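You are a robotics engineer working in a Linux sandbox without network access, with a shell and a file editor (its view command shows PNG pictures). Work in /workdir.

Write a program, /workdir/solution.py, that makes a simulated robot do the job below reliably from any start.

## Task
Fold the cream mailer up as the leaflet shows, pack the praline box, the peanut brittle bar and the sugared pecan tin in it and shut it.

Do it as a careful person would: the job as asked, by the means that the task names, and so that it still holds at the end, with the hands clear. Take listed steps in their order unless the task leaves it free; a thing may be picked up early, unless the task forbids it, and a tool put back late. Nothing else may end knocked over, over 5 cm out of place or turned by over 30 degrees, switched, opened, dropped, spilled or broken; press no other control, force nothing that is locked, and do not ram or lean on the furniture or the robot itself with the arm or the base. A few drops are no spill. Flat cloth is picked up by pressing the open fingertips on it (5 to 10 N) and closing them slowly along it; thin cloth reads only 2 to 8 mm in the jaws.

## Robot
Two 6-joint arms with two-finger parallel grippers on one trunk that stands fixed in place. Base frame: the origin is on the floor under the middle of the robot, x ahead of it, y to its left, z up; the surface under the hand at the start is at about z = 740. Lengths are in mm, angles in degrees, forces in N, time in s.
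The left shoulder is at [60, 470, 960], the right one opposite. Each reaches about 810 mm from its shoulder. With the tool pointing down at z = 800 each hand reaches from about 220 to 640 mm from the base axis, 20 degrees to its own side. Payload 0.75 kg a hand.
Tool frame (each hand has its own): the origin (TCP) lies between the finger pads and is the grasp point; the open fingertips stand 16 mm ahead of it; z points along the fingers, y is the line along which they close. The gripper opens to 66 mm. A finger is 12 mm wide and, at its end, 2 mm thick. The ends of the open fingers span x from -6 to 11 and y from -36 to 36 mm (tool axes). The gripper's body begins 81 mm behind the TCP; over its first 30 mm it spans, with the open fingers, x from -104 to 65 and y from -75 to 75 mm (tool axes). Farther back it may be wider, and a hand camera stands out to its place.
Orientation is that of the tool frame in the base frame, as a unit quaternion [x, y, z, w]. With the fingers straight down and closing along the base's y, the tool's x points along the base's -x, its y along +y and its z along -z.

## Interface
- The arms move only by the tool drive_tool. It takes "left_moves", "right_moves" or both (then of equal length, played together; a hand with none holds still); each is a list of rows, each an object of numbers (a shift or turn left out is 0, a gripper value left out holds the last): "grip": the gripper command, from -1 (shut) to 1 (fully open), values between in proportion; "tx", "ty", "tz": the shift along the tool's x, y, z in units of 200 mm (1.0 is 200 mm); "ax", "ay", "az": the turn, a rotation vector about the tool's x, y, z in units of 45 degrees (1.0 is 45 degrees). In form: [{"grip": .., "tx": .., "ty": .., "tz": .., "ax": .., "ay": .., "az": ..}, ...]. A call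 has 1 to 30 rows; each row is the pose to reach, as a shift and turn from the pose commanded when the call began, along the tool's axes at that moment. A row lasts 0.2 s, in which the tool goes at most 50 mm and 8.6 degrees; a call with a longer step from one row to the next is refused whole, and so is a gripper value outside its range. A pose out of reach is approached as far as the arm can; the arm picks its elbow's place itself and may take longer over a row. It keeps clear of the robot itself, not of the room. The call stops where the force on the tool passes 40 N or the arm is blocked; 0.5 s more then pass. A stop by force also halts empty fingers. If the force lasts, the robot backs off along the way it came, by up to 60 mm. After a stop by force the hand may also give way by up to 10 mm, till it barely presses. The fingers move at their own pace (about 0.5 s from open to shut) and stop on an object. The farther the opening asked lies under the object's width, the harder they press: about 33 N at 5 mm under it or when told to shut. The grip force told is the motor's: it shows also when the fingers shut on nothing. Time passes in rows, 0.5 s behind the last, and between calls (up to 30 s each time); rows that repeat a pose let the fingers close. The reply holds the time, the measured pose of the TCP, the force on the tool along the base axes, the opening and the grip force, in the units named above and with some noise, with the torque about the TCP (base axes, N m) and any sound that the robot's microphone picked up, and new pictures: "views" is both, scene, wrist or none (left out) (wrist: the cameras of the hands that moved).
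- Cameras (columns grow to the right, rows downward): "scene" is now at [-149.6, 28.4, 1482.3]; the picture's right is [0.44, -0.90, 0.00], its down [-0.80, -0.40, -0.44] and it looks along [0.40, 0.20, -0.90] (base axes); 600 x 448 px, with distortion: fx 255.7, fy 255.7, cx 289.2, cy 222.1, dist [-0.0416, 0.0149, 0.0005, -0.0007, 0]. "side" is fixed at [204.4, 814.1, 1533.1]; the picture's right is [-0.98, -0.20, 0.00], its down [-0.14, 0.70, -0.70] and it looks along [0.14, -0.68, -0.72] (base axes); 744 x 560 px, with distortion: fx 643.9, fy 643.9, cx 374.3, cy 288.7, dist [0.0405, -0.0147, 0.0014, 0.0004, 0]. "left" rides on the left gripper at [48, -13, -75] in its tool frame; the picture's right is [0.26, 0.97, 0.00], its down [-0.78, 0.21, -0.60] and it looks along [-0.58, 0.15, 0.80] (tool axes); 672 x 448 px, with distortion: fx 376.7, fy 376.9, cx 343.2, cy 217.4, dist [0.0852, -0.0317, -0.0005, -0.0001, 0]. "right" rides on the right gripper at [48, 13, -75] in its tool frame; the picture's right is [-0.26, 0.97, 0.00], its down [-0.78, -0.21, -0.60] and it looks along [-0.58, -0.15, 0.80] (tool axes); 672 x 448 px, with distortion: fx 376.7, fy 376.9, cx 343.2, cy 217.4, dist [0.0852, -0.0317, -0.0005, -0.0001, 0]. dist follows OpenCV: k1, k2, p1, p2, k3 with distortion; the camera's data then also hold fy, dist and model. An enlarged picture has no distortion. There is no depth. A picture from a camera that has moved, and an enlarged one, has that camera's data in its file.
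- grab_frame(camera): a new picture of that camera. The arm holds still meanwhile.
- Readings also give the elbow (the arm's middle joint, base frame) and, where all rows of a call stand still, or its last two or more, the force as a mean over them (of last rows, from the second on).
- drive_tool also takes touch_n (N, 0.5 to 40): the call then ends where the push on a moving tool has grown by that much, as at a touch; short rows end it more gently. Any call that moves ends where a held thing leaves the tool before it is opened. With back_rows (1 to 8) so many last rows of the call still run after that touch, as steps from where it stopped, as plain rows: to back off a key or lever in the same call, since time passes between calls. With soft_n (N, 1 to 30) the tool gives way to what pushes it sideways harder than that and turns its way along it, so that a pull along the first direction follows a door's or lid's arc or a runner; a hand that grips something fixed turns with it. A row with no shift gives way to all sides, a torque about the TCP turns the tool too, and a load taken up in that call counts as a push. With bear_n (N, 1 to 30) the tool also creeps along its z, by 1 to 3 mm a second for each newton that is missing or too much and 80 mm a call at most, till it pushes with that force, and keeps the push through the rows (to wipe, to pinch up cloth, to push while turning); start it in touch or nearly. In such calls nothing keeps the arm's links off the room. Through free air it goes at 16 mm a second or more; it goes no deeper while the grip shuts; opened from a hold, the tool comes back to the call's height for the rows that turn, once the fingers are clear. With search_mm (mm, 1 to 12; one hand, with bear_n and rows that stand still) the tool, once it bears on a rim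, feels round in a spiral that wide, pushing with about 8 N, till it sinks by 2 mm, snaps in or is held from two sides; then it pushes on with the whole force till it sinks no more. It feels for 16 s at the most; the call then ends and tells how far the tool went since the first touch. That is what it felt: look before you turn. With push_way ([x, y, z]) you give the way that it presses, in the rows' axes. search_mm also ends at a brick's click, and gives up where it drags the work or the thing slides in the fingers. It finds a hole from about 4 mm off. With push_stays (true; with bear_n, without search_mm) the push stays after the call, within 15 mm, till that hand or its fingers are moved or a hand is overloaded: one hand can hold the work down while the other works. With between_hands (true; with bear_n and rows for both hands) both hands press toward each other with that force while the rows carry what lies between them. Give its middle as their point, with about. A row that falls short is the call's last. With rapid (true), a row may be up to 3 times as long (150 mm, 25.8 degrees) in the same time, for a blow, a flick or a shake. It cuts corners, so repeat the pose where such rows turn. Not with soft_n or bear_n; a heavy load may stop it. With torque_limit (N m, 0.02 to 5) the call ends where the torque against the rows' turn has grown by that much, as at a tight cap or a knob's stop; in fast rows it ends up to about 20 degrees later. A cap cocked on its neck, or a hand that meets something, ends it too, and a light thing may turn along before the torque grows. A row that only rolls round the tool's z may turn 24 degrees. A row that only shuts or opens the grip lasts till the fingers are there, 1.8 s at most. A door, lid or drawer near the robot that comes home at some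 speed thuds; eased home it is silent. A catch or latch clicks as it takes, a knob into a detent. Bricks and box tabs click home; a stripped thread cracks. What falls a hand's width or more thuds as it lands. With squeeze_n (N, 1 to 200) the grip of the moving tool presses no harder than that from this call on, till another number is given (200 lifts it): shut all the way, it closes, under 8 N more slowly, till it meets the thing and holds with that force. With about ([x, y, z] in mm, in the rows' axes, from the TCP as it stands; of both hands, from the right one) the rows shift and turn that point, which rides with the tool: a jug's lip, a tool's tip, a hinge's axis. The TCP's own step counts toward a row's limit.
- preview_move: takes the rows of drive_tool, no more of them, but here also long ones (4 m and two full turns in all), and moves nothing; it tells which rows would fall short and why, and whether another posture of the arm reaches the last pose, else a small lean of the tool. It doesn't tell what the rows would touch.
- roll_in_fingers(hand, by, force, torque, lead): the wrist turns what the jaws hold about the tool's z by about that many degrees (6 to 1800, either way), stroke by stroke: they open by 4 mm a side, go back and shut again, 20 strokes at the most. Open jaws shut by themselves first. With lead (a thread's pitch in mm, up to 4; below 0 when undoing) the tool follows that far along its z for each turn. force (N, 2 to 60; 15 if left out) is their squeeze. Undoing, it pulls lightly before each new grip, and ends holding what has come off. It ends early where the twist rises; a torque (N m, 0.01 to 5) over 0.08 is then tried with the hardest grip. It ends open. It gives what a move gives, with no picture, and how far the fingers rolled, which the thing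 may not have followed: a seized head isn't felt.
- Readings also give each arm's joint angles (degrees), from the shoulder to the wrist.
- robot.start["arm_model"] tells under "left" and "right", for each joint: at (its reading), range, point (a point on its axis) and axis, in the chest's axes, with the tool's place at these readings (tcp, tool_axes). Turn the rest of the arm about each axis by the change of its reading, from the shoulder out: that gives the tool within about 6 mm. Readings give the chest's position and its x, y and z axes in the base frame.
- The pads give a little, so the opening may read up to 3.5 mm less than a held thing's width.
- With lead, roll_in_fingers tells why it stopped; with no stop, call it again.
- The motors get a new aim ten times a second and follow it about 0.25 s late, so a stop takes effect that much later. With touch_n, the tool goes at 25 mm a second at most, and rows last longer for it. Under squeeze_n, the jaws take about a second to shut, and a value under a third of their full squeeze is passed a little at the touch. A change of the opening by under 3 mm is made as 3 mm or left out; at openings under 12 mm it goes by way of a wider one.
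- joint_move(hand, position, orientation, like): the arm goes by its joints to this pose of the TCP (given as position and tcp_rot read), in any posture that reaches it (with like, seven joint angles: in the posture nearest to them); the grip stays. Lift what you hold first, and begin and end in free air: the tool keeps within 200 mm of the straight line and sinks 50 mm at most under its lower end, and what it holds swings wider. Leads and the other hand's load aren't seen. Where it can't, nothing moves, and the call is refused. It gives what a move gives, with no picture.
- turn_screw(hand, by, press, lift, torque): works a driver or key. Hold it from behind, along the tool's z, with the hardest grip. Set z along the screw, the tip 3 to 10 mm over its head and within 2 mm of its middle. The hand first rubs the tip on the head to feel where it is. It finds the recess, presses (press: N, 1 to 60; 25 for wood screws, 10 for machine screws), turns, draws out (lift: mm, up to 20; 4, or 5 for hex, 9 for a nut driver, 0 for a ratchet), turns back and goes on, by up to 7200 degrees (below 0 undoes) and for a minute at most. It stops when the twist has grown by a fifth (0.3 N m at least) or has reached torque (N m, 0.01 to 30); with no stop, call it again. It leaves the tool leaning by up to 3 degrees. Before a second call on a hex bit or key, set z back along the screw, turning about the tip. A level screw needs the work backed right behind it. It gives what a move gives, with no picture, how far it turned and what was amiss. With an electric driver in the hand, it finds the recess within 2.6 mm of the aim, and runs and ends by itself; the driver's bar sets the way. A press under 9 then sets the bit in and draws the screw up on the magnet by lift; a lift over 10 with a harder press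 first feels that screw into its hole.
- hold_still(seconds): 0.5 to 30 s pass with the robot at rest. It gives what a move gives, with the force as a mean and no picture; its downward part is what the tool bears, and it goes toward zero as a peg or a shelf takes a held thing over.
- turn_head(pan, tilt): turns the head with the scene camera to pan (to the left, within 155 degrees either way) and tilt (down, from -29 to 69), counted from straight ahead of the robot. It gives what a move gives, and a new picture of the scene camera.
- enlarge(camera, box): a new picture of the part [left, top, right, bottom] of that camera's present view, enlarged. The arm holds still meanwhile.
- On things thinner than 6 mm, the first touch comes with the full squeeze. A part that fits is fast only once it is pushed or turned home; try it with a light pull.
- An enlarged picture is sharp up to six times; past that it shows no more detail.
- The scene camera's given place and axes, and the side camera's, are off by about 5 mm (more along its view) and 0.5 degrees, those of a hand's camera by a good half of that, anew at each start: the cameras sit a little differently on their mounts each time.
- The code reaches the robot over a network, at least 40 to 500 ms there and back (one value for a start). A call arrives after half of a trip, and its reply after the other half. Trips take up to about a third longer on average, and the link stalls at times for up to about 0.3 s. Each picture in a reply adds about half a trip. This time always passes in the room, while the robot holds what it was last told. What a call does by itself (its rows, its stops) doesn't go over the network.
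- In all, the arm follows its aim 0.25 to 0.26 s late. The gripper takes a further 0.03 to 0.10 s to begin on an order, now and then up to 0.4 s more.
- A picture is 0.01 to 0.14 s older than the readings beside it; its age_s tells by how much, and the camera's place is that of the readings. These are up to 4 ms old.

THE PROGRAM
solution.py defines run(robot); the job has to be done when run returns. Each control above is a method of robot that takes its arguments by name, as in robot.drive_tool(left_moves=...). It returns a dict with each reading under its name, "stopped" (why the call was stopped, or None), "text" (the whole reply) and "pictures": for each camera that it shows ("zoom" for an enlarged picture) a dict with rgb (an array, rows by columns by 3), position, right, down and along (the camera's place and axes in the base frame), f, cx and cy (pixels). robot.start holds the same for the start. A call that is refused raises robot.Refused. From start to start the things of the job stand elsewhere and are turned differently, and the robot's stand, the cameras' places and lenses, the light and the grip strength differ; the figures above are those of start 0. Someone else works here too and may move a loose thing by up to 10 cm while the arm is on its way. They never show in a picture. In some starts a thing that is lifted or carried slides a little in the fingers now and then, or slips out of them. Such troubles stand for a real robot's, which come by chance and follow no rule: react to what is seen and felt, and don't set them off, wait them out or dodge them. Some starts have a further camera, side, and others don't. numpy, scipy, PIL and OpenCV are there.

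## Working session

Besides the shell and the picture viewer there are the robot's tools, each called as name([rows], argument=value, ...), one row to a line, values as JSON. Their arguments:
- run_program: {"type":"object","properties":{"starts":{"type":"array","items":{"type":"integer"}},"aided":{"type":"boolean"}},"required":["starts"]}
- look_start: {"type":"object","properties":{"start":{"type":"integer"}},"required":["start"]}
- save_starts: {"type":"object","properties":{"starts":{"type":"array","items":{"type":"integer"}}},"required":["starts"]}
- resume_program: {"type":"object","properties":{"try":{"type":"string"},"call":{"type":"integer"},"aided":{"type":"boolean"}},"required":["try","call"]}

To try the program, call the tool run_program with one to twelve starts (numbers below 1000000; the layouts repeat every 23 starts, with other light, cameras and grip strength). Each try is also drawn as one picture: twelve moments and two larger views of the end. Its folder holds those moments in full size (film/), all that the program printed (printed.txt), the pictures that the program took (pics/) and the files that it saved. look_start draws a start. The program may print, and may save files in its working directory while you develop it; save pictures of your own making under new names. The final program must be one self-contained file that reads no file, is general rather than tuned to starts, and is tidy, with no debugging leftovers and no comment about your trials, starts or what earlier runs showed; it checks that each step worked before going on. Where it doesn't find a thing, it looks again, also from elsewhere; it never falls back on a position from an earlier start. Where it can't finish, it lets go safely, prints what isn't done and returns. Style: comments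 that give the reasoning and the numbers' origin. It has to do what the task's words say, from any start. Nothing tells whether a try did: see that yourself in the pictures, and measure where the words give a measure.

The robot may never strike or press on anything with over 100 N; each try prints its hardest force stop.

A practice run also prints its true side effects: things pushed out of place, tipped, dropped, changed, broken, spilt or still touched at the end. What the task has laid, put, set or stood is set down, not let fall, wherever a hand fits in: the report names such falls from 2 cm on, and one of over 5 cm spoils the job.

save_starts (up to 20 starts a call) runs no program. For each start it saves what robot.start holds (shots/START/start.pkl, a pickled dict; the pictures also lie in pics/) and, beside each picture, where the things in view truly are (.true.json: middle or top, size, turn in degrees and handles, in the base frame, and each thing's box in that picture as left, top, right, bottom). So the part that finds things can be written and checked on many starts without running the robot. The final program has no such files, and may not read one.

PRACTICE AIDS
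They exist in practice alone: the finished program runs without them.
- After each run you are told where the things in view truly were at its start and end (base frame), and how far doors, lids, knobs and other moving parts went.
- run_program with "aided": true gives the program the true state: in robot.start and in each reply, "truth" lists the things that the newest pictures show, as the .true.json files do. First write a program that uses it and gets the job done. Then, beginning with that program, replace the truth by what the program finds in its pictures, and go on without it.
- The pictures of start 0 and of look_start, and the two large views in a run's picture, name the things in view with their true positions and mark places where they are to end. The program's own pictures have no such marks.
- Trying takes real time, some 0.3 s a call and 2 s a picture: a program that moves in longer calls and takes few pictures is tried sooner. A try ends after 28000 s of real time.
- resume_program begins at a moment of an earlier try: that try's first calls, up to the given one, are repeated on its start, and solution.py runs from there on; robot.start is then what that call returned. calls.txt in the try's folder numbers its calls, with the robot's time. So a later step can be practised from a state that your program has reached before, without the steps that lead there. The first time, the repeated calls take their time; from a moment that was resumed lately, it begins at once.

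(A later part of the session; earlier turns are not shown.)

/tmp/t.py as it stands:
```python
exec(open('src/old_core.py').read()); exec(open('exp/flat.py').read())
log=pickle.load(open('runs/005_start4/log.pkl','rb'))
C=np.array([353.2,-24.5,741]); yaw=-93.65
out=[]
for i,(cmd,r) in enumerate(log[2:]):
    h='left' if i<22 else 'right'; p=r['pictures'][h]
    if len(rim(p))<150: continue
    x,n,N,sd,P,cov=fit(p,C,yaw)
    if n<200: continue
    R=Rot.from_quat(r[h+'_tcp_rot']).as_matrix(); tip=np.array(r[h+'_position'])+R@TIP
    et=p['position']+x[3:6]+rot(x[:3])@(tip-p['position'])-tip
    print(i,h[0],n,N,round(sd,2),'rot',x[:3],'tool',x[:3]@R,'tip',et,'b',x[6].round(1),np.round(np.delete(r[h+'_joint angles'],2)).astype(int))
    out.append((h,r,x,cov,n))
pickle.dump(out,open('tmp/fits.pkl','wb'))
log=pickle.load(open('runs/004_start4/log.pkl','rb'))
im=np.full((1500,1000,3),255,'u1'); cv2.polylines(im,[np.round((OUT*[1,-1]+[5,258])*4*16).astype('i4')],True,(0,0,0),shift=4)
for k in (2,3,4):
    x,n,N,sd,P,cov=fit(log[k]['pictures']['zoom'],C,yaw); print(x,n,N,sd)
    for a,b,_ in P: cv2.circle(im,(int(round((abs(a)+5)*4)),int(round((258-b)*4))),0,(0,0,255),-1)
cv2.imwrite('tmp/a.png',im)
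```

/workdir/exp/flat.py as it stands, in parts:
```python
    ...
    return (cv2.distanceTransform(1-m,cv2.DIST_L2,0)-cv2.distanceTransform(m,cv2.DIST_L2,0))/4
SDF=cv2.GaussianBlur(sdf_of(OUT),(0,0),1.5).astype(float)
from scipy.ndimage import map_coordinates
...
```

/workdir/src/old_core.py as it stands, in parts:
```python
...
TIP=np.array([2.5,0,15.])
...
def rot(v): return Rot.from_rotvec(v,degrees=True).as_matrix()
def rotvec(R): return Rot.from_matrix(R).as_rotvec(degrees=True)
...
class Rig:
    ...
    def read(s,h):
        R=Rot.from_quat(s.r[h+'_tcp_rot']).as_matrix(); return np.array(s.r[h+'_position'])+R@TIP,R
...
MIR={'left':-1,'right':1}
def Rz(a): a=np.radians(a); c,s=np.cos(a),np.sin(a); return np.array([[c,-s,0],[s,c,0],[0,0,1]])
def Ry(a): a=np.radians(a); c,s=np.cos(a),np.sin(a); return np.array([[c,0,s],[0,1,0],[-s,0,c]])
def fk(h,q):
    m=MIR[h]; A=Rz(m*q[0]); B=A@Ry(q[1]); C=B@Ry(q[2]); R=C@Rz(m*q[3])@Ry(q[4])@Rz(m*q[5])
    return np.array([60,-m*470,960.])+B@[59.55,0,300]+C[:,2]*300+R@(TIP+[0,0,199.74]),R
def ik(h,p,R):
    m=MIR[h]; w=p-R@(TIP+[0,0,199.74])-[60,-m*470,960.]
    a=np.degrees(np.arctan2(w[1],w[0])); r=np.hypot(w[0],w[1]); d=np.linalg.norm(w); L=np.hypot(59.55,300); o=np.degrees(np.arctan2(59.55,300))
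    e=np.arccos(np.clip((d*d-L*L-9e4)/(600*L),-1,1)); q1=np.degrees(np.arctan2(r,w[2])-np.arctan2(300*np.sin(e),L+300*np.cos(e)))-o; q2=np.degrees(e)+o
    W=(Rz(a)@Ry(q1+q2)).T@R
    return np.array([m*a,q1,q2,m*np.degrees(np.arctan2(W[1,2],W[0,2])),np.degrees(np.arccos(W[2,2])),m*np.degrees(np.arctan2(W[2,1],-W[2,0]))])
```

View /workdir/tmp/a.png

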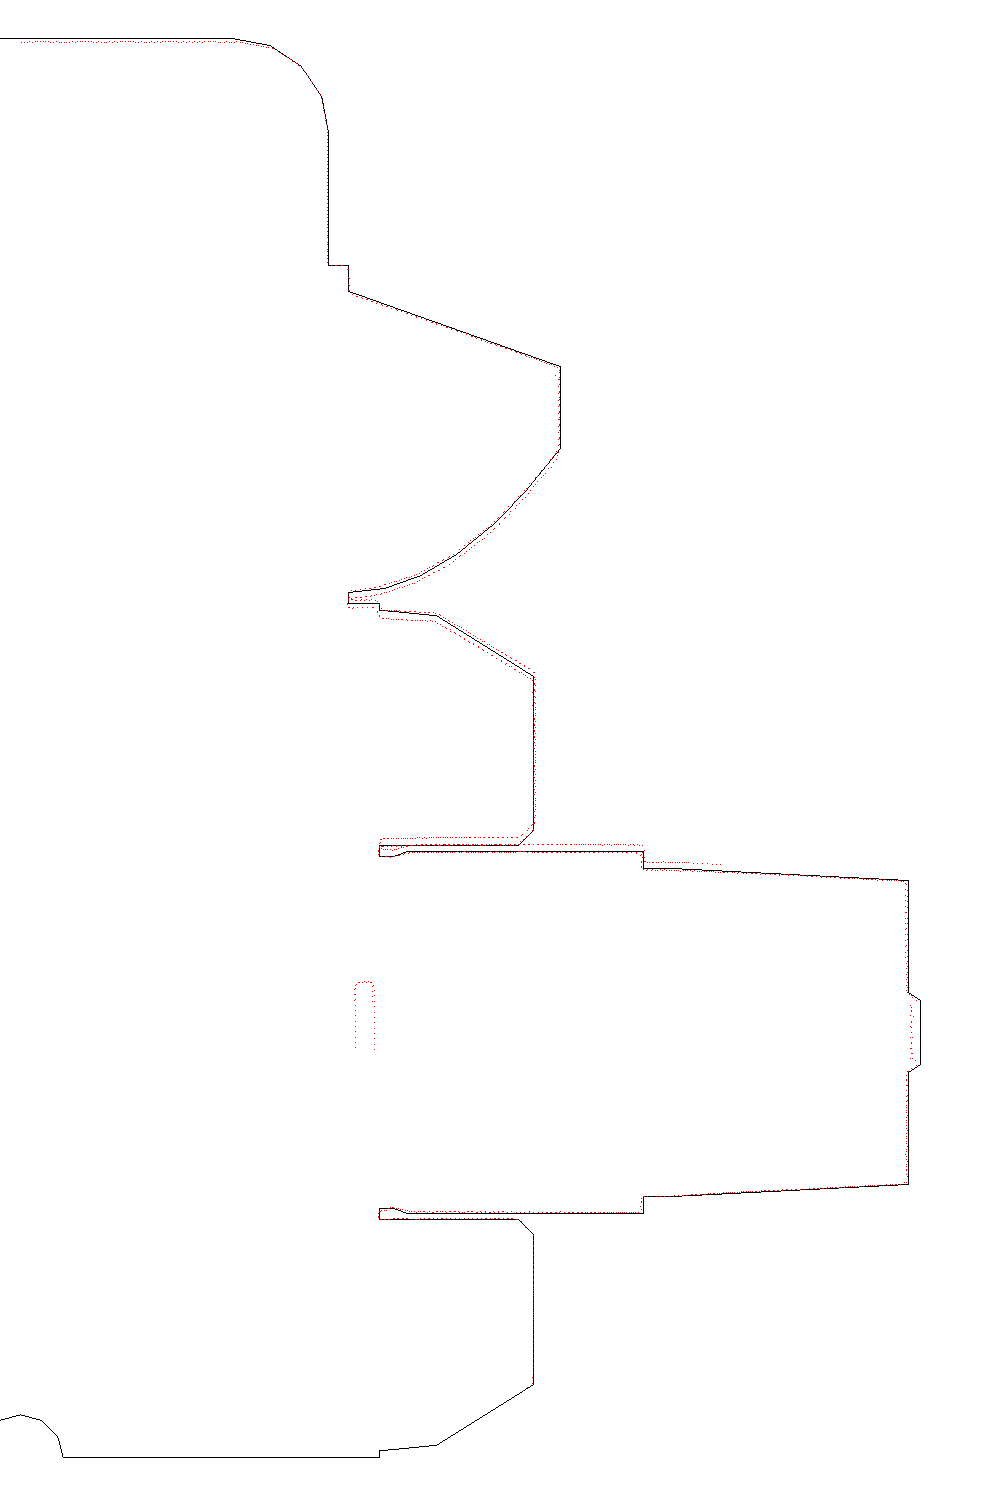

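```bash
cd /workdir; sed -i 's/^SDF=cv2.GaussianBlur(sdf_of(OUT),(0,0),1.5)/SDF=cv2.GaussianBlur(sdf_of(OUT),(0,0),1.5).astype(float)/' exp/flat.py; python3 /tmp/t.py | tail -3; cat > /tmp/t2.py <<'E'
exec(open('src/old_core.py').read()); exec(open('exp/flat.py').read())
np.set_printoptions(precision=2)
out=pickle.load(open('tmp/fits.pkl','rb'))
def grav(h,q):
    m=MIR[h]; A=Rz(m*q[0]); B=A@Ry(q[1]); C=B@Ry(q[2]); Dd=C@Rz(m*q[3]); R=Dd@Ry(q[4])@Rz(m*q[5])
    e=B@[59.55,0,300]; w=e+C[:,2]*300
    ms=[(.8,B@[10,0,200.]),(.9,e+C[:,2]*190),(.75,w+R@[-15,0,70])]
    J=[(np.zeros(3),m*A[:,2],0),(np.zeros(3),A[:,1],0),(e,A[:,1],1),(w,m*C[:,2],2),(w,Dd[:,1],2),(w,m*R[:,2],2)]
    return np.array([sum(np.cross(c-o,[0,0,-9.81e-3*k])@a for k,c in ms[i:]) for o,a,i in J])
for mode in (0,1,2):
  for h in MIR:
    data=[]
    for hh,r,x,cov,n in out:
        if hh!=h or n<300: continue
        p=r['pictures'][h]; R=Rot.from_quat(r[h+'_tcp_rot']).as_matrix(); tip=np.array(r[h+'_position'])+R@TIP
        q=ik(h,tip,R); data.append((q,grav(h,q),p['position']+x[3:6]+rot(x[:3])@(tip-p['position']),rot(x[:3])@R))
    def res(x):
        o=[]
        for q,g,pt,Rt in data:
            p,R=fk(h,q+x[:6]+(mode>0)*x[12:18]*g/[1,7,3.5,.4,.4,.1]+(mode>1)*x[18:24]*np.tanh(g/.03)); o.append(np.r_[p+R@x[6:9]-pt,rotvec(R@rot(x[9:12])@Rt.T)*4])
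        return np.r_[np.ravel(o),x[:6]/3,x[6:9]/3,x[9:12]/.5,x[12:]]
    o=least_squares(res,np.zeros(24),loss='soft_l1'); e=o.fun[:-24].reshape(-1,6)
    print(mode,h,o.x[:12+6*mode],'\n   mad',np.median(np.abs(e),0)*1.48/[1,1,1,4,4,4],'max',np.abs(e).max(0)[:3])
E
python3 /tmp/t2.py
```

```text
[-0.6 -0.1 -0.1 -6.9  0.8  2.2 -0.2] 472 503 0.41036904508609434
[-0.3 -0.3 -0.1 -8.  -1.4 -0.3 -0.2] 481 514 0.4164604471716789
[ -0.4  -0.8  -0.1 -12.6  -0.2  -9.9  -0.3] 701 1094 0.5221478369453473
0 left [ 0.27 -0.86  0.72  1.01 -1.1   0.15 -0.15  3.46  5.89 -0.08  0.26 -0.01] 
   mad [0.53 0.7  0.4  0.12 0.22 0.15] max [1.62 1.8  1.78]
0 right [ 0.16 -0.43  0.36  0.81 -1.1   5.17  1.41  0.07  4.4   0.    0.32  0.07] 
   mad [0.67 0.77 1.03 0.21 0.17 0.19] max [0.87 2.53 2.08]
1 left [ 0.27 -0.85  0.33  0.95 -1.08  0.15 -0.15  3.41  6.17 -0.07  0.23 -0.01 -0.   -0.04  0.37  0.32  0.06  0.08] 
   mad [0.76 0.69 0.4  0.16 0.15 0.18] max [1.28 1.73 1.72]
1 right [ 0.17 -0.13  0.31  0.79 -1.06  5.2   1.33  0.06  4.45 -0.02  0.3   0.07 -0.   -0.34  0.02  0.12  0.    0.03] 
   mad [0.66 0.7  0.98 0.21 0.16 0.15] max [0.95 2.5  2.09]
2 left [ 0.27 -0.77  0.32  0.96 -1.07  0.14 -0.18  3.39  6.18 -0.06  0.22 -0.01  0.   -0.04  0.34  0.32 -0.06  0.21 -0.   -0.08  0.04 -0.    0.04 -0.08] 
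   mad [0.78 0.66 0.39 0.15 0.15 0.16] max [1.28 1.69 1.69]
2 right [ 0.18 -0.1   0.29  0.77 -1.07  5.2   1.33  0.08  4.47 -0.03  0.3   0.07 -0.   -0.36  0.01  0.13 -0.28 -0.1   0.   -0.01  0.03 -0.    0.12  0.05] 
   mad [0.68 0.64 0.92 0.19 0.13 0.18] max [0.95 2.48 2.11]
```

```bash
cd /workdir
cat > src/a_motion.py <<'E'
import cv2
import numpy as np
from scipy.ndimage import map_coordinates
from scipy.optimize import least_squares
from scipy.spatial.transform import Rotation

HANDS = ("left", "right")
# +1 for the right arm; also the side of the mailer (its x) that the hand works on.
SIDE = {"left": -1, "right": 1}
OTHER = {"left": "right", "right": "left"}
X, Y, Z = np.eye(3)


class Trouble(Exception):
    """A step did not work out."""


# ------------------------------------------------------------------ geometry

def unit(v):
    v = np.asarray(v, float)
    return v / np.linalg.norm(v)


def sin(a):
    return np.sin(np.radians(a))


def cos(a):
    return np.cos(np.radians(a))


def wrap(a, period=360):
    return (a + period / 2) % period - period / 2


def rot(v):
    return cv2.Rodrigues(np.radians(np.asarray(v, float)))[0]


def rotvec(R):
    return Rotation.from_matrix(R).as_rotvec(degrees=True)


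def rot_z(a):
    c, s = cos(a), sin(a)
    return np.array([[c, -s, 0], [s, c, 0], [0, 0, 1]])


def rot_y(a):
    c, s = cos(a), sin(a)
    return np.array([[c, 0, s], [0, 1, 0], [-s, 0, c]])


def axes(z, y):
    """The tool's axes with the fingers along z, closing as nearly along y as they can."""
    z = unit(z)
    y = unit(y - z * np.dot(y, z))
    return np.c_[np.cross(y, z), y, z]


# ------------------------------------------------------------------ the arms

TIP = np.array([2.5, 0.0, 15.0])        # middle of the fingertips' ends, from the TCP
UPPER_ARM = np.array([59.55, 0.0, 300.0])   # links as arm_model gives them
FOREARM = 300.0
HAND = TIP + [0, 0, 199.74]
JOINT_LOW = np.array([-170, -100, 22, -170, 8, -172])
JOINT_HIGH = np.array([170, 68, 172, 170, 123, 172])
# Degrees by which each joint gives way to 1 N m, from readings against commands.
GIVE = np.array([0.25, 0.15, 0.165, 0.9, 0.55, 0.5])


def shoulder(hand):
    return np.array([60.0, -470.0 * SIDE[hand], 960.0])


def chain(hand, q):
    """Fingertip point, tool axes, and a point on and the direction of each joint's axis."""
    m = SIDE[hand]
    waist = rot_z(m * q[0])
    fore = waist @ rot_y(q[1] + q[2])
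    rolled = fore @ rot_z(m * q[3])
    R = rolled @ rot_y(q[4]) @ rot_z(m * q[5])
    root = shoulder(hand)
    elbow = root + waist @ rot_y(q[1]) @ UPPER_ARM
    wrist = elbow + FOREARM * fore[:, 2]
    points = np.array([root, root, elbow, wrist, wrist, wrist])
    ways = np.array([m * Z, waist[:, 1], waist[:, 1], m * fore[:, 2], rolled[:, 1], m * R[:, 2]])
    return wrist + R @ HAND, R, points, ways


def forward(hand, q):
    return chain(hand, q)[:2]


def inverse(hand, p, R):
    """Joint angles for a fingertip pose, elbow up and wrist bent forward."""
    m = SIDE[hand]
    w = p - R @ HAND - shoulder(hand)
    upper = np.linalg.norm(UPPER_ARM)
    crank = np.arctan2(UPPER_ARM[0], UPPER_ARM[2])
    bend = np.arccos(np.clip((w @ w - upper ** 2 - FOREARM ** 2) / (2 * upper * FOREARM), -1, 1))
    lean = (np.arctan2(np.hypot(w[0], w[1]), w[2])
            - np.arctan2(FOREARM * np.sin(bend), upper + FOREARM * np.cos(bend)))
    yaw = np.arctan2(w[1], w[0])
    W = (rot_z(np.degrees(yaw)) @ rot_y(np.degrees(lean + bend))).T @ R
    return np.degrees([m * yaw, lean - crank, bend + crank, m * np.arctan2(W[1, 2], W[0, 2]),
                       np.arccos(np.clip(W[2, 2], -1, 1)), m * np.arctan2(W[2, 1], -W[2, 0])])


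def joint_room(q):
    """Degrees left to the nearest joint limit (a stretched elbow is one); below 0 out of reach."""
    return min((q - JOINT_LOW).min(), (JOINT_HIGH - q).min())


def joint_loads(hand, q, push):
    """Torques (N m) of the arm's weight, and those needed to push with the fingertips."""
    p, R, points, ways = chain(hand, q)
    root, elbow, wrist = points[1:4]
    weight = np.zeros(6)
    # Masses (kg) and their places are fitted to the sag that the readings show.
    for joints, mass, at in ((2, 0.8, root + 0.62 * (elbow - root)),
                             (3, 0.9, elbow + 0.63 * (wrist - elbow)),
                             (6, 0.75, wrist + R @ [-15, 0, 70])):
        weight[:joints] += (np.cross(at - points, -9.81e-3 * mass * Z) * ways).sum(1)[:joints]
    return weight, (np.cross(p - points, push) * ways).sum(1) / 1000


class Way:
    """A point on a hand's way. What is left out stays as it was, but for push (N), which ends."""

    def __init__(self, p=None, R=None, width=None, push=(0, 0, 0), step=None):
        self.p = None if p is None else np.array(p, float)
        self.R, self.width, self.step = R, width, step
        self.push = np.array(push, float)


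class Arm:
    """Turns true fingertip poses into the commands that bring the soft arm there."""

    def __init__(self, hand, reading):
        self.hand = hand
        self.zero = np.zeros(6)             # true joint angles minus those read
        self.width = reading[hand + "_width"]
        self.restart(*self.read(reading))

    def read(self, reading):
        R = Rotation.from_quat(reading[self.hand + "_tcp_rot"]).as_matrix()
        return reading[self.hand + "_position"] + R @ TIP, R

    def true(self, reading):
        return forward(self.hand, inverse(self.hand, *self.read(reading)) + self.zero)

    def restart(self, p, R):
        self.sent = (p, R)
        self.q = inverse(self.hand, p, R)
        self.lead = np.zeros(6)
        self.push = np.zeros(3)

    @property
    def aim(self):
        return forward(self.hand, self.q + self.zero)

    def command(self, q, lead, push):
        """The pose to ask for: ahead by the sag, by the friction and by what the push needs."""
        weight, pushing = joint_loads(self.hand, q, push)
        friction = np.array([0.27, 0.25, 0.3, 0.1, 0.06, 0.3]) + [0, 0.06, 0.07, 0, 0, 0] * abs(weight)
        return forward(self.hand, q + GIVE * (pushing - weight) + friction * lead)

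    def plan(self, ways, step):
        """One state for each row: joints, friction lead, push, opening and the pose to ask for."""
        (p, R), q, lead, push, width = self.aim, self.q, self.lead, self.push, self.width
        rows = []
        for way in ways:
            shift = np.zeros(3) if way.p is None else way.p - p
            turn = np.zeros(3) if way.R is None else rotvec(R.T @ way.R)
            width = width if way.width is None else way.width
            n = int(max(np.linalg.norm(shift) / (way.step or step), np.linalg.norm(turn) / 5.5,
                        np.linalg.norm(way.push - push) / 6) - 1e-3) + 1
            for t in np.arange(1, n + 1) / n:
                new = inverse(self.hand, p + t * shift, R @ rot(t * turn)) - self.zero
                if joint_room(new) < min(0, joint_room(q)) or abs(new - q).max() > 45:
                    raise Trouble(f"the {self.hand} arm does not reach {np.round(p + t * shift)}, joints {np.round(new)}")
                # A joint that turns back by 0.2 degrees is led through its whole friction band.
                lead, q = np.clip(lead + (new - q) / 0.1, -1, 1), new
                now = push + t * (way.push - push)
                rows.append((q, lead, now, width, self.command(q, lead, now)))
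            p, R, push = p + shift, R @ rot(turn), way.push
        return rows

    def as_row(self, state):
        (p0, R0), (p, R) = self.sent, state[4]
        shift = R0.T @ (p - R @ TIP - p0 + R0 @ TIP) / 200
        values = [*shift, *rotvec(R0.T @ R) / 45, np.clip(state[3] / 33 - 1, -1, 1)]
        return dict(zip(("tx", "ty", "tz", "ax", "ay", "az", "grip"), map(float, values)))


class Rig:
    """Both arms and the newest reading."""

    def __init__(self, robot):
        self.robot = robot
        self.reading = robot.start
        self.arm = {hand: Arm(hand, robot.start) for hand in HANDS}

    def call(self, name, **arguments):
        self.reading = getattr(self.robot, name)(**arguments)
        return self.reading

    def where(self, hand):
        return self.arm[hand].true(self.reading)

    def jump(self, hand, p, R):
        """By the joints, through free air. It also makes the commanded pose known again."""
        arm = self.arm[hand]
        q = inverse(hand, np.asarray(p, float), R) - arm.zero
        lead = np.clip((q - inverse(hand, *arm.read(self.reading))) / 0.5, -1, 1)
        p, R = arm.command(q, lead, np.zeros(3))
        self.call("joint_move", hand=hand, position=(p - R @ TIP).tolist(),
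                  orientation=Rotation.from_matrix(R).as_quat().tolist(),
                  like=np.insert(q, 2, 0).tolist())
        arm.q, arm.lead, arm.push, arm.sent = q, lead, np.zeros(3), (p, R)

    def move(self, hand, *ways, **options):
        return self.move_both({hand: ways}, **options)

    def move_both(self, ways, step=30, **options):
        plans = {hand: self.arm[hand].plan(way, step) for hand, way in ways.items()}
        count = max(map(len, plans.values()))
        for first in range(0, count, 30):
            rows = {}
            for hand, plan in plans.items():
                arm = self.arm[hand]
                part = [plan[min(i, len(plan) - 1)] for i in range(first, min(count, first + 30))]
                rows[hand + "_moves"] = [arm.as_row(state) for state in part]
                arm.q, arm.lead, arm.push, arm.width, arm.sent = part[-1]
            self.call("drive_tool", **rows, **options)
            if self.reading["stopped"]:
                raise Trouble("the arm was stopped: " + str(self.reading["stopped"]))
        return self.reading
E
cat > src/dev0.py <<'E'
import pickle
np.set_printoptions(precision=1,suppress=True,linewidth=200)
class Count:
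    def __init__(s,robot): s._r=robot; s.n=0; s.start=robot.start; s.Refused=robot.Refused; s.log=[]
    def __getattr__(s,name):
        def f(**k):
            s.n+=1; r=getattr(s._r,name)(**k)
            if r['pictures']: s.log.append((s.n,r))
            for l in r['text'].split('\n'):
                if any(w in l for w in ('sound','heard','click','thud')): print('   ',s.n,l)
            return r
        return f
def short(n): return ''.join(w[0] for w in n[13:].replace('lid wing','W').replace('wall top','T').replace(' wall','').replace('tuck flap','K').replace('lid','D').split())
def truth(g,pic=True):
    if pic: g.call('grab_frame',camera='scene')
    T=g.reading['truth']; m=[t for t in T if t['name']=='cream mailer']
    print('  #',g.robot.n,'t',g.reading['t'],*( (m[0]['centre'],m[0]['yaw'],m[0]['tilt']) if m else ()),' '.join(sorted(f"{short(t['name'])}={t['now']:.0f}" for t in T if 'now' in t)))
    if m: return np.array(m[0]['centre'][:2]+[740.]),rot_z(m[0]['yaw'])
def show(g,h,M=np.eye(3),C=0):
    p,R=g.where(h); print('  #',g.robot.n,h,(p-C)@M,'err',(p-g.arm[h].aim[0])@M,'F',np.array(g.reading[h+'_contact_force'])@M,'w',g.reading[h+'_width'])
def lean(x,y,close,flip=False):
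    """tool leaning to mailer x, y by these angles"""
    return axes([-np.tan(np.radians(x)),-np.tan(np.radians(y)),-1],np.array(close,float))
def setup(robot,park=True):
    g=Rig(Count(robot)); g.arm['left'].zero=np.array([.27,-.86,.72,1.01,-1.1,.15]); g.arm['right'].zero=np.array([.16,-.43,.36,.81,-1.1,5.17])
    if park:
        D=axes(-Z,Y); g.jump('left',[330,350,950],D); g.jump('right',[330,-350,950],D); g.call('turn_head',pan=0,tilt=55)
    return g
def snap(g,C,cam='side',w=130):
    p=g.robot.start['pictures'].get(cam) if cam=='side' else None
    if p is None: p=[r for n,r in g.robot.log if cam in r['pictures']][-1]['pictures'][cam]
    d=C+[0,0,50]-p['position']; z=d@p['along']; u,v=p['cx']+p['f']*(d@p['right'])/z,p['cy']+p['f']*(d@p['down'])/z; w=w*1.8*p['f']/z
    g.call('enlarge',camera=cam,box=[int(u-w),int(v-w*.75),int(u+w),int(v+w*.75)])
E
cat > exp/e3.py <<'E'
def run(robot):
    g=setup(robot); C,M=truth(g); W=lambda *p: C+M@np.array(p,float)
    RR=M@lean(40,0,-Y); RL=M@lean(-15,-35,Y)
    g.move_both({'right':[Way(W(55,15,60),RR,40),Way(W(55,15,12)),Way(W(55,15,3),step=4),Way(push=-8*Z)],'left':[Way(W(-45,-125,60),RL,0),Way(W(-45,-120,-8),step=10)]})
    show(g,'right',M,C); show(g,'left',M,C)
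    arc=lambda a,r=52: W(-45,-44-r*cos(a)-3*sin(a),1.5+r*sin(a)-3*cos(a))
    g.move('left',Way(W(-45,-100,-7),step=6))
    for top,back in ((45,0),(90,30),(120,50),(150,70)):
        a0=0 if top<100 else prev
        g.move('left',*[Way(arc(a)) for a in range(a0,top+1,5)]); show(g,'left',M,C); truth(g,False)
        snap(g,C)
        g.move('left',*[Way(arc(a)) for a in range(top,back-1,-10)]); truth(g); prev=back
        g.call('hold_still',seconds=10); truth(g,False)
    g.call('hold_still',seconds=30); truth(g)
    g.move('left',Way(W(-45,-90,100)),Way(W(-150,-60,120),M@lean(-30,-20,Y-X)),Way(W(-240,20,60),M@lean(-40,0,-X)),Way(W(-235,20,8)),Way(W(-235,20,0),step=3),Way(push=-2*Z)); show(g,'left',M,C)
    for x in (-226,-220,-214):
        g.move('left',Way(W(x,20,0),step=3,push=-2*Z)); show(g,'left',M,C); truth(g,False)
    snap(g,W(-200,0,-30),w=60)
    arc=lambda a,r=120: W(-93.3-r*cos(a)-1.5*sin(a),20,1.5+r*sin(a)-1.5*cos(a))
    for a in (3,6,10,20,30):
        g.move('left',Way(arc(a),step=4)); show(g,'left',M,C); truth(g,False)
    snap(g,C)
E
cat > sheet.py <<'E'
import sys,glob,cv2,numpy as np
# usage: sheet.py [run|-] pattern cols width [first last]
run=sorted(glob.glob('/workdir/runs/*'))[-1] if sys.argv[1]=='-' else glob.glob(f'/workdir/runs/{int(sys.argv[1]):03d}_*')[0]
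fs=sorted(glob.glob(f'{run}/{sys.argv[2]}')); cols=int(sys.argv[3]); w=int(sys.argv[4]); h=w*3//4
if len(sys.argv)>5: fs=eval('fs['+sys.argv[5]+']') if ':' in sys.argv[5] else [fs[int(i)] for i in sys.argv[5].split(',')]
ims=[]
for f in fs:
    im=cv2.resize(cv2.imread(f),(w,h),interpolation=cv2.INTER_AREA); cv2.putText(im,f.split('/')[-1][:-4],(3,16),0,.55,(0,255,0),2); ims.append(im)
while len(ims)%cols: ims.append(ims[0]*0)
cv2.imwrite('/workdir/tmp/a.png',np.vstack([np.hstack(ims[i:i+cols]) for i in range(0,len(ims),cols)])); print(run,len(fs))
E
cat src/a_motion.py src/dev0.py exp/e3.py > solution.py
```

```text
(no output)
```

run_program(starts=[4], aided=true)

```text
start 4: the program crashed; ended at 5 s after 4 calls; force stops 0; side effects: none; picture: runs/007_start4/film.png
truly, at the start (base frame, mm): cream mailer middle [353.0, -24.0, 741.0], turned -94.0 degrees; praline box middle [559.0, 249.0, 748.0], turned 8.0 degrees; cream mailer inside top [357.0, -25.0, 743.0], turned -94.0 degrees; peanut brittle bar middle [391.0, -324.0, 748.0], turned 33.0 degrees; sugared pecan tin middle [629.0, -235.0, 748.0], turned 49.0 degrees; cream mailer right outer wall middle [345.0, -149.0, 741.0], turned to -0.0 degrees (shut 90.0, open 0.0); cream mailer right wall top middle [343.0, -184.0, 741.0], turned to -0.0 degrees (shut 90.0, open 0.0); cream mailer right front ear middle [273.0, -128.0, 741.0], turned to -0.0 degrees (shut 90.0, open 0.0); cream mailer right inner wall middle [341.0, -218.0, 741.0], turned to -0.0 degrees (shut 90.0, open 0.0); cream mailer right back ear middle [420.0, -138.0, 741.0], turned to 0.0 degrees (shut 90.0, open 0.0); cream mailer left front ear middle [287.0, 89.0, 741.0], turned to -0.0 degrees (shut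 90.0, open 0.0); cream mailer front wall middle [278.0, -20.0, 741.0], turned to -0.0 degrees (shut 90.0, open 0.0); cream mailer left outer wall middle [361.0, 100.0, 741.0], turned to -0.0 degrees (shut 90.0, open 0.0); cream mailer left wall top middle [363.0, 135.0, 741.0], turned to -0.0 degrees (shut 90.0, open 0.0); cream mailer back wall middle [429.0, -29.0, 741.0], turned to -0.0 degrees (shut 90.0, open 0.0); cream mailer left inner wall middle [366.0, 169.0, 741.0], turned to -0.0 degrees (shut 90.0, open 0.0)
truly, at the end (base frame, mm): cream mailer middle [353.0, -24.0, 741.0], turned -94.0 degrees; praline box middle [559.0, 249.0, 748.0], turned 8.0 degrees; cream mailer inside top [357.0, -25.0, 743.0], turned -94.0 degrees; peanut brittle bar middle [391.0, -324.0, 748.0], turned 33.0 degrees; sugared pecan tin middle [629.0, -235.0, 748.0], turned 49.0 degrees; cream mailer right inner wall middle [341.0, -218.0, 741.0], turned to -0.0 degrees (shut 90.0, open 0.0); cream mailer right wall top middle [343.0, -184.0, 741.0], turned to -0.0 degrees (shut 90.0, open 0.0); cream mailer left inner wall middle [366.0, 169.0, 741.0], turned to -0.0 degrees (shut 90.0, open 0.0); cream mailer right outer wall middle [345.0, -149.0, 741.0], turned to -0.0 degrees (shut 90.0, open 0.0); cream mailer left wall top middle [363.0, 135.0, 741.0], turned to -0.0 degrees (shut 90.0, open 0.0); cream mailer right front ear middle [273.0, -128.0, 741.0], turned to -0.0 degrees (shut 90.0, open 0.0); cream mailer right back ear middle [420.0, -138.0, 741.0], turned to 0.0 degrees (shut 90.0, open 0.0); cream mailer left outer wall middle [361.0, 100.0, 741.0], turned to -0.0 degrees (shut 90.0, open 0.0); cream mailer left front ear middle [287.0, 89.0, 741.0],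 turned to -0.0 degrees (shut 90.0, open 0.0); cream mailer right lid wing middle [495.0, -138.0, 741.0], turned to 0.0 degrees (shut 90.0, open 0.0); cream mailer left back ear middle [434.0, 80.0, 741.0], turned to 0.0 degrees (shut 90.0, open 0.0)
truly, parts that move: cream mailer right outer wall turns from 90 (shut) to 0 (open) degrees: -0 at the start, -0 to -0 on the way, -0 at the end; cream mailer right wall top turns from 90 (shut) to 0 (open) degrees: -0 at the start, -0 to -0 on the way, -0 at the end; cream mailer right front ear turns from 90 (shut) to 0 (open) degrees: -0 at the start, -0 to -0 on the way, -0 at the end; cream mailer right inner wall turns from 90 (shut) to 0 (open) degrees: -0 at the start, -0 to -0 on the way, -0 at the end; cream mailer right back ear turns from 90 (shut) to 0 (open) degrees: 0 at the start, 0 to 0 on the way, 0 at the end; cream mailer left front ear turns from 90 (shut) to 0 (open) degrees: -0 at the start, -0 to -0 on the way, -0 at the end; cream mailer front wall turns from 90 (shut) to 0 (open) degrees: -0 at the start, -0 to -0 on the way, -0 at the end; cream mailer left outer wall turns from 90 (shut) to 0 (open) degrees: -0 at the start, -0 to -0 on the way, -0 at the end
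Traceback (most recent call last):
  File "solution.py", line 276, in run
    g=setup(robot); C,M=truth(g); W=lambda *p: C+M@np.array(p,float)
                        ~~~~~^^^
  File "solution.py", line 258, in truth
    print('  #',g.robot.n,'t',g.reading['t'],*( (m[0]['centre'],m[0]['yaw'],m[0]['tilt']) if m else ()),' '.join(sorted(f"{short(t['name'])}={t['now']:.0f}" for t in T if 'now' in t)))
                              ~~~~~~~~~^^^^^
KeyError: 't'
```

```bash
cd /workdir; head -8 $(ls -d runs/* | tail -1)/printed.txt; python3 sheet.py - 'pics/*zoom.png' 3 500
```

```text
Traceback (most recent call last):
  File "solution.py", line 276, in run
    g=setup(robot); C,M=truth(g); W=lambda *p: C+M@np.array(p,float)
  File "/workdir/sheet.py", line 10, in <module>
    cv2.imwrite('/workdir/tmp/a.png',np.vstack([np.hstack(ims[i:i+cols]) for i in range(0,len(ims),cols)])); print(run,len(fs))
                                     ~~~~~~~~~^^^^^^^^^^^^^^^^^^^^^^^^^^^^^^^^^^^^^^^^^^^^^^^^^^^^^^^^^^^^
ValueError: need at least one array to concatenate
```

View /workdir/tmp/a.png

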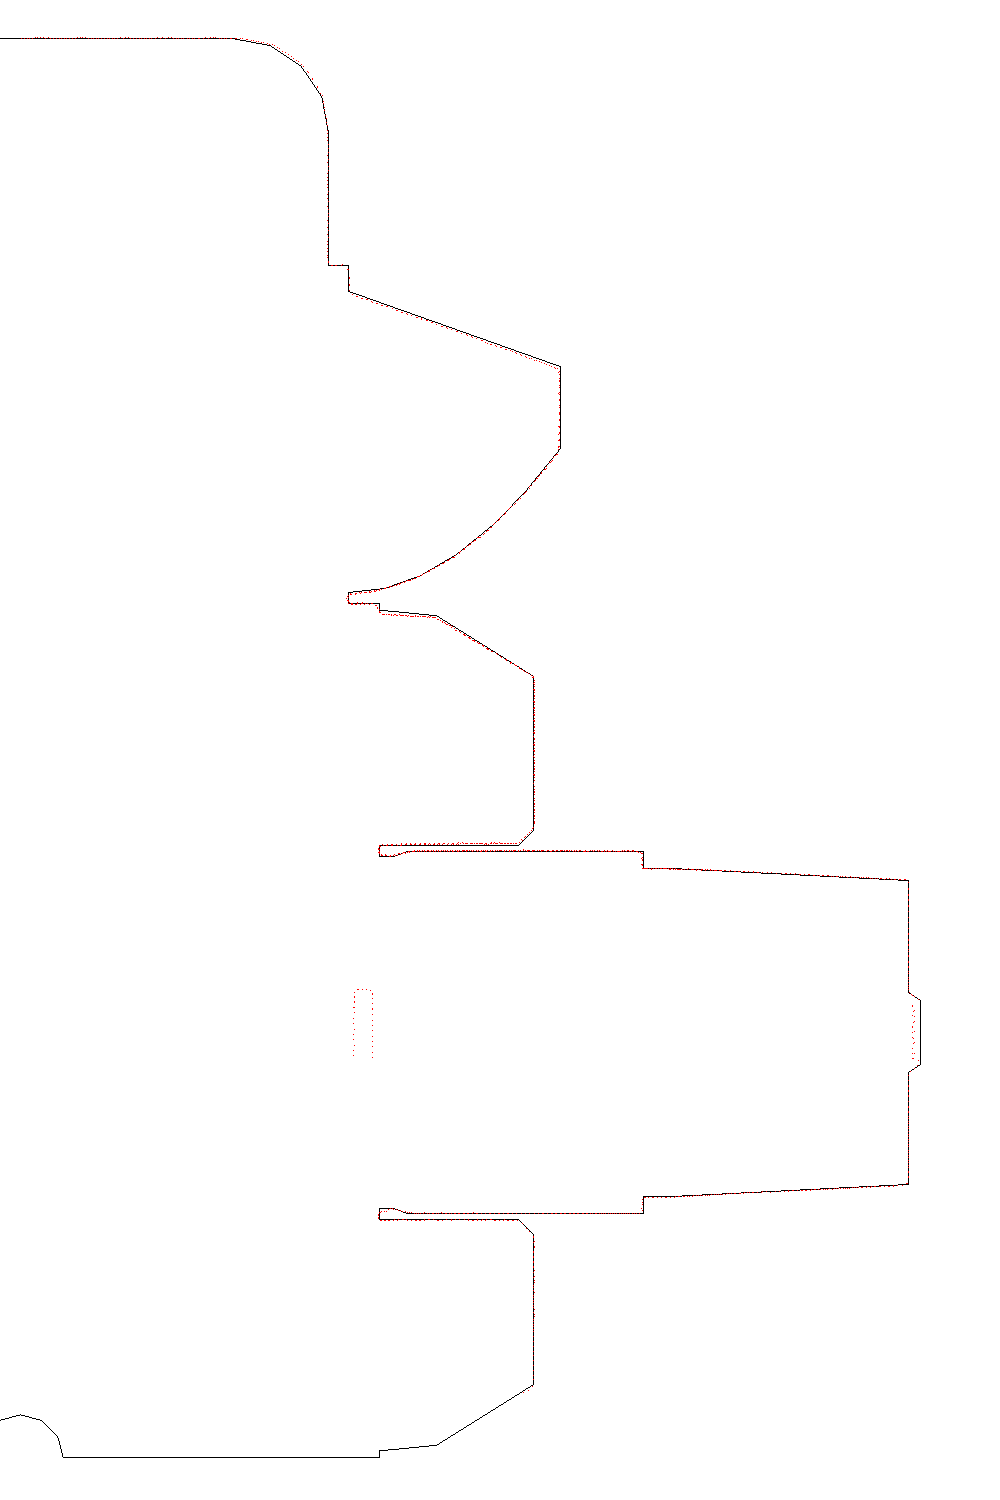

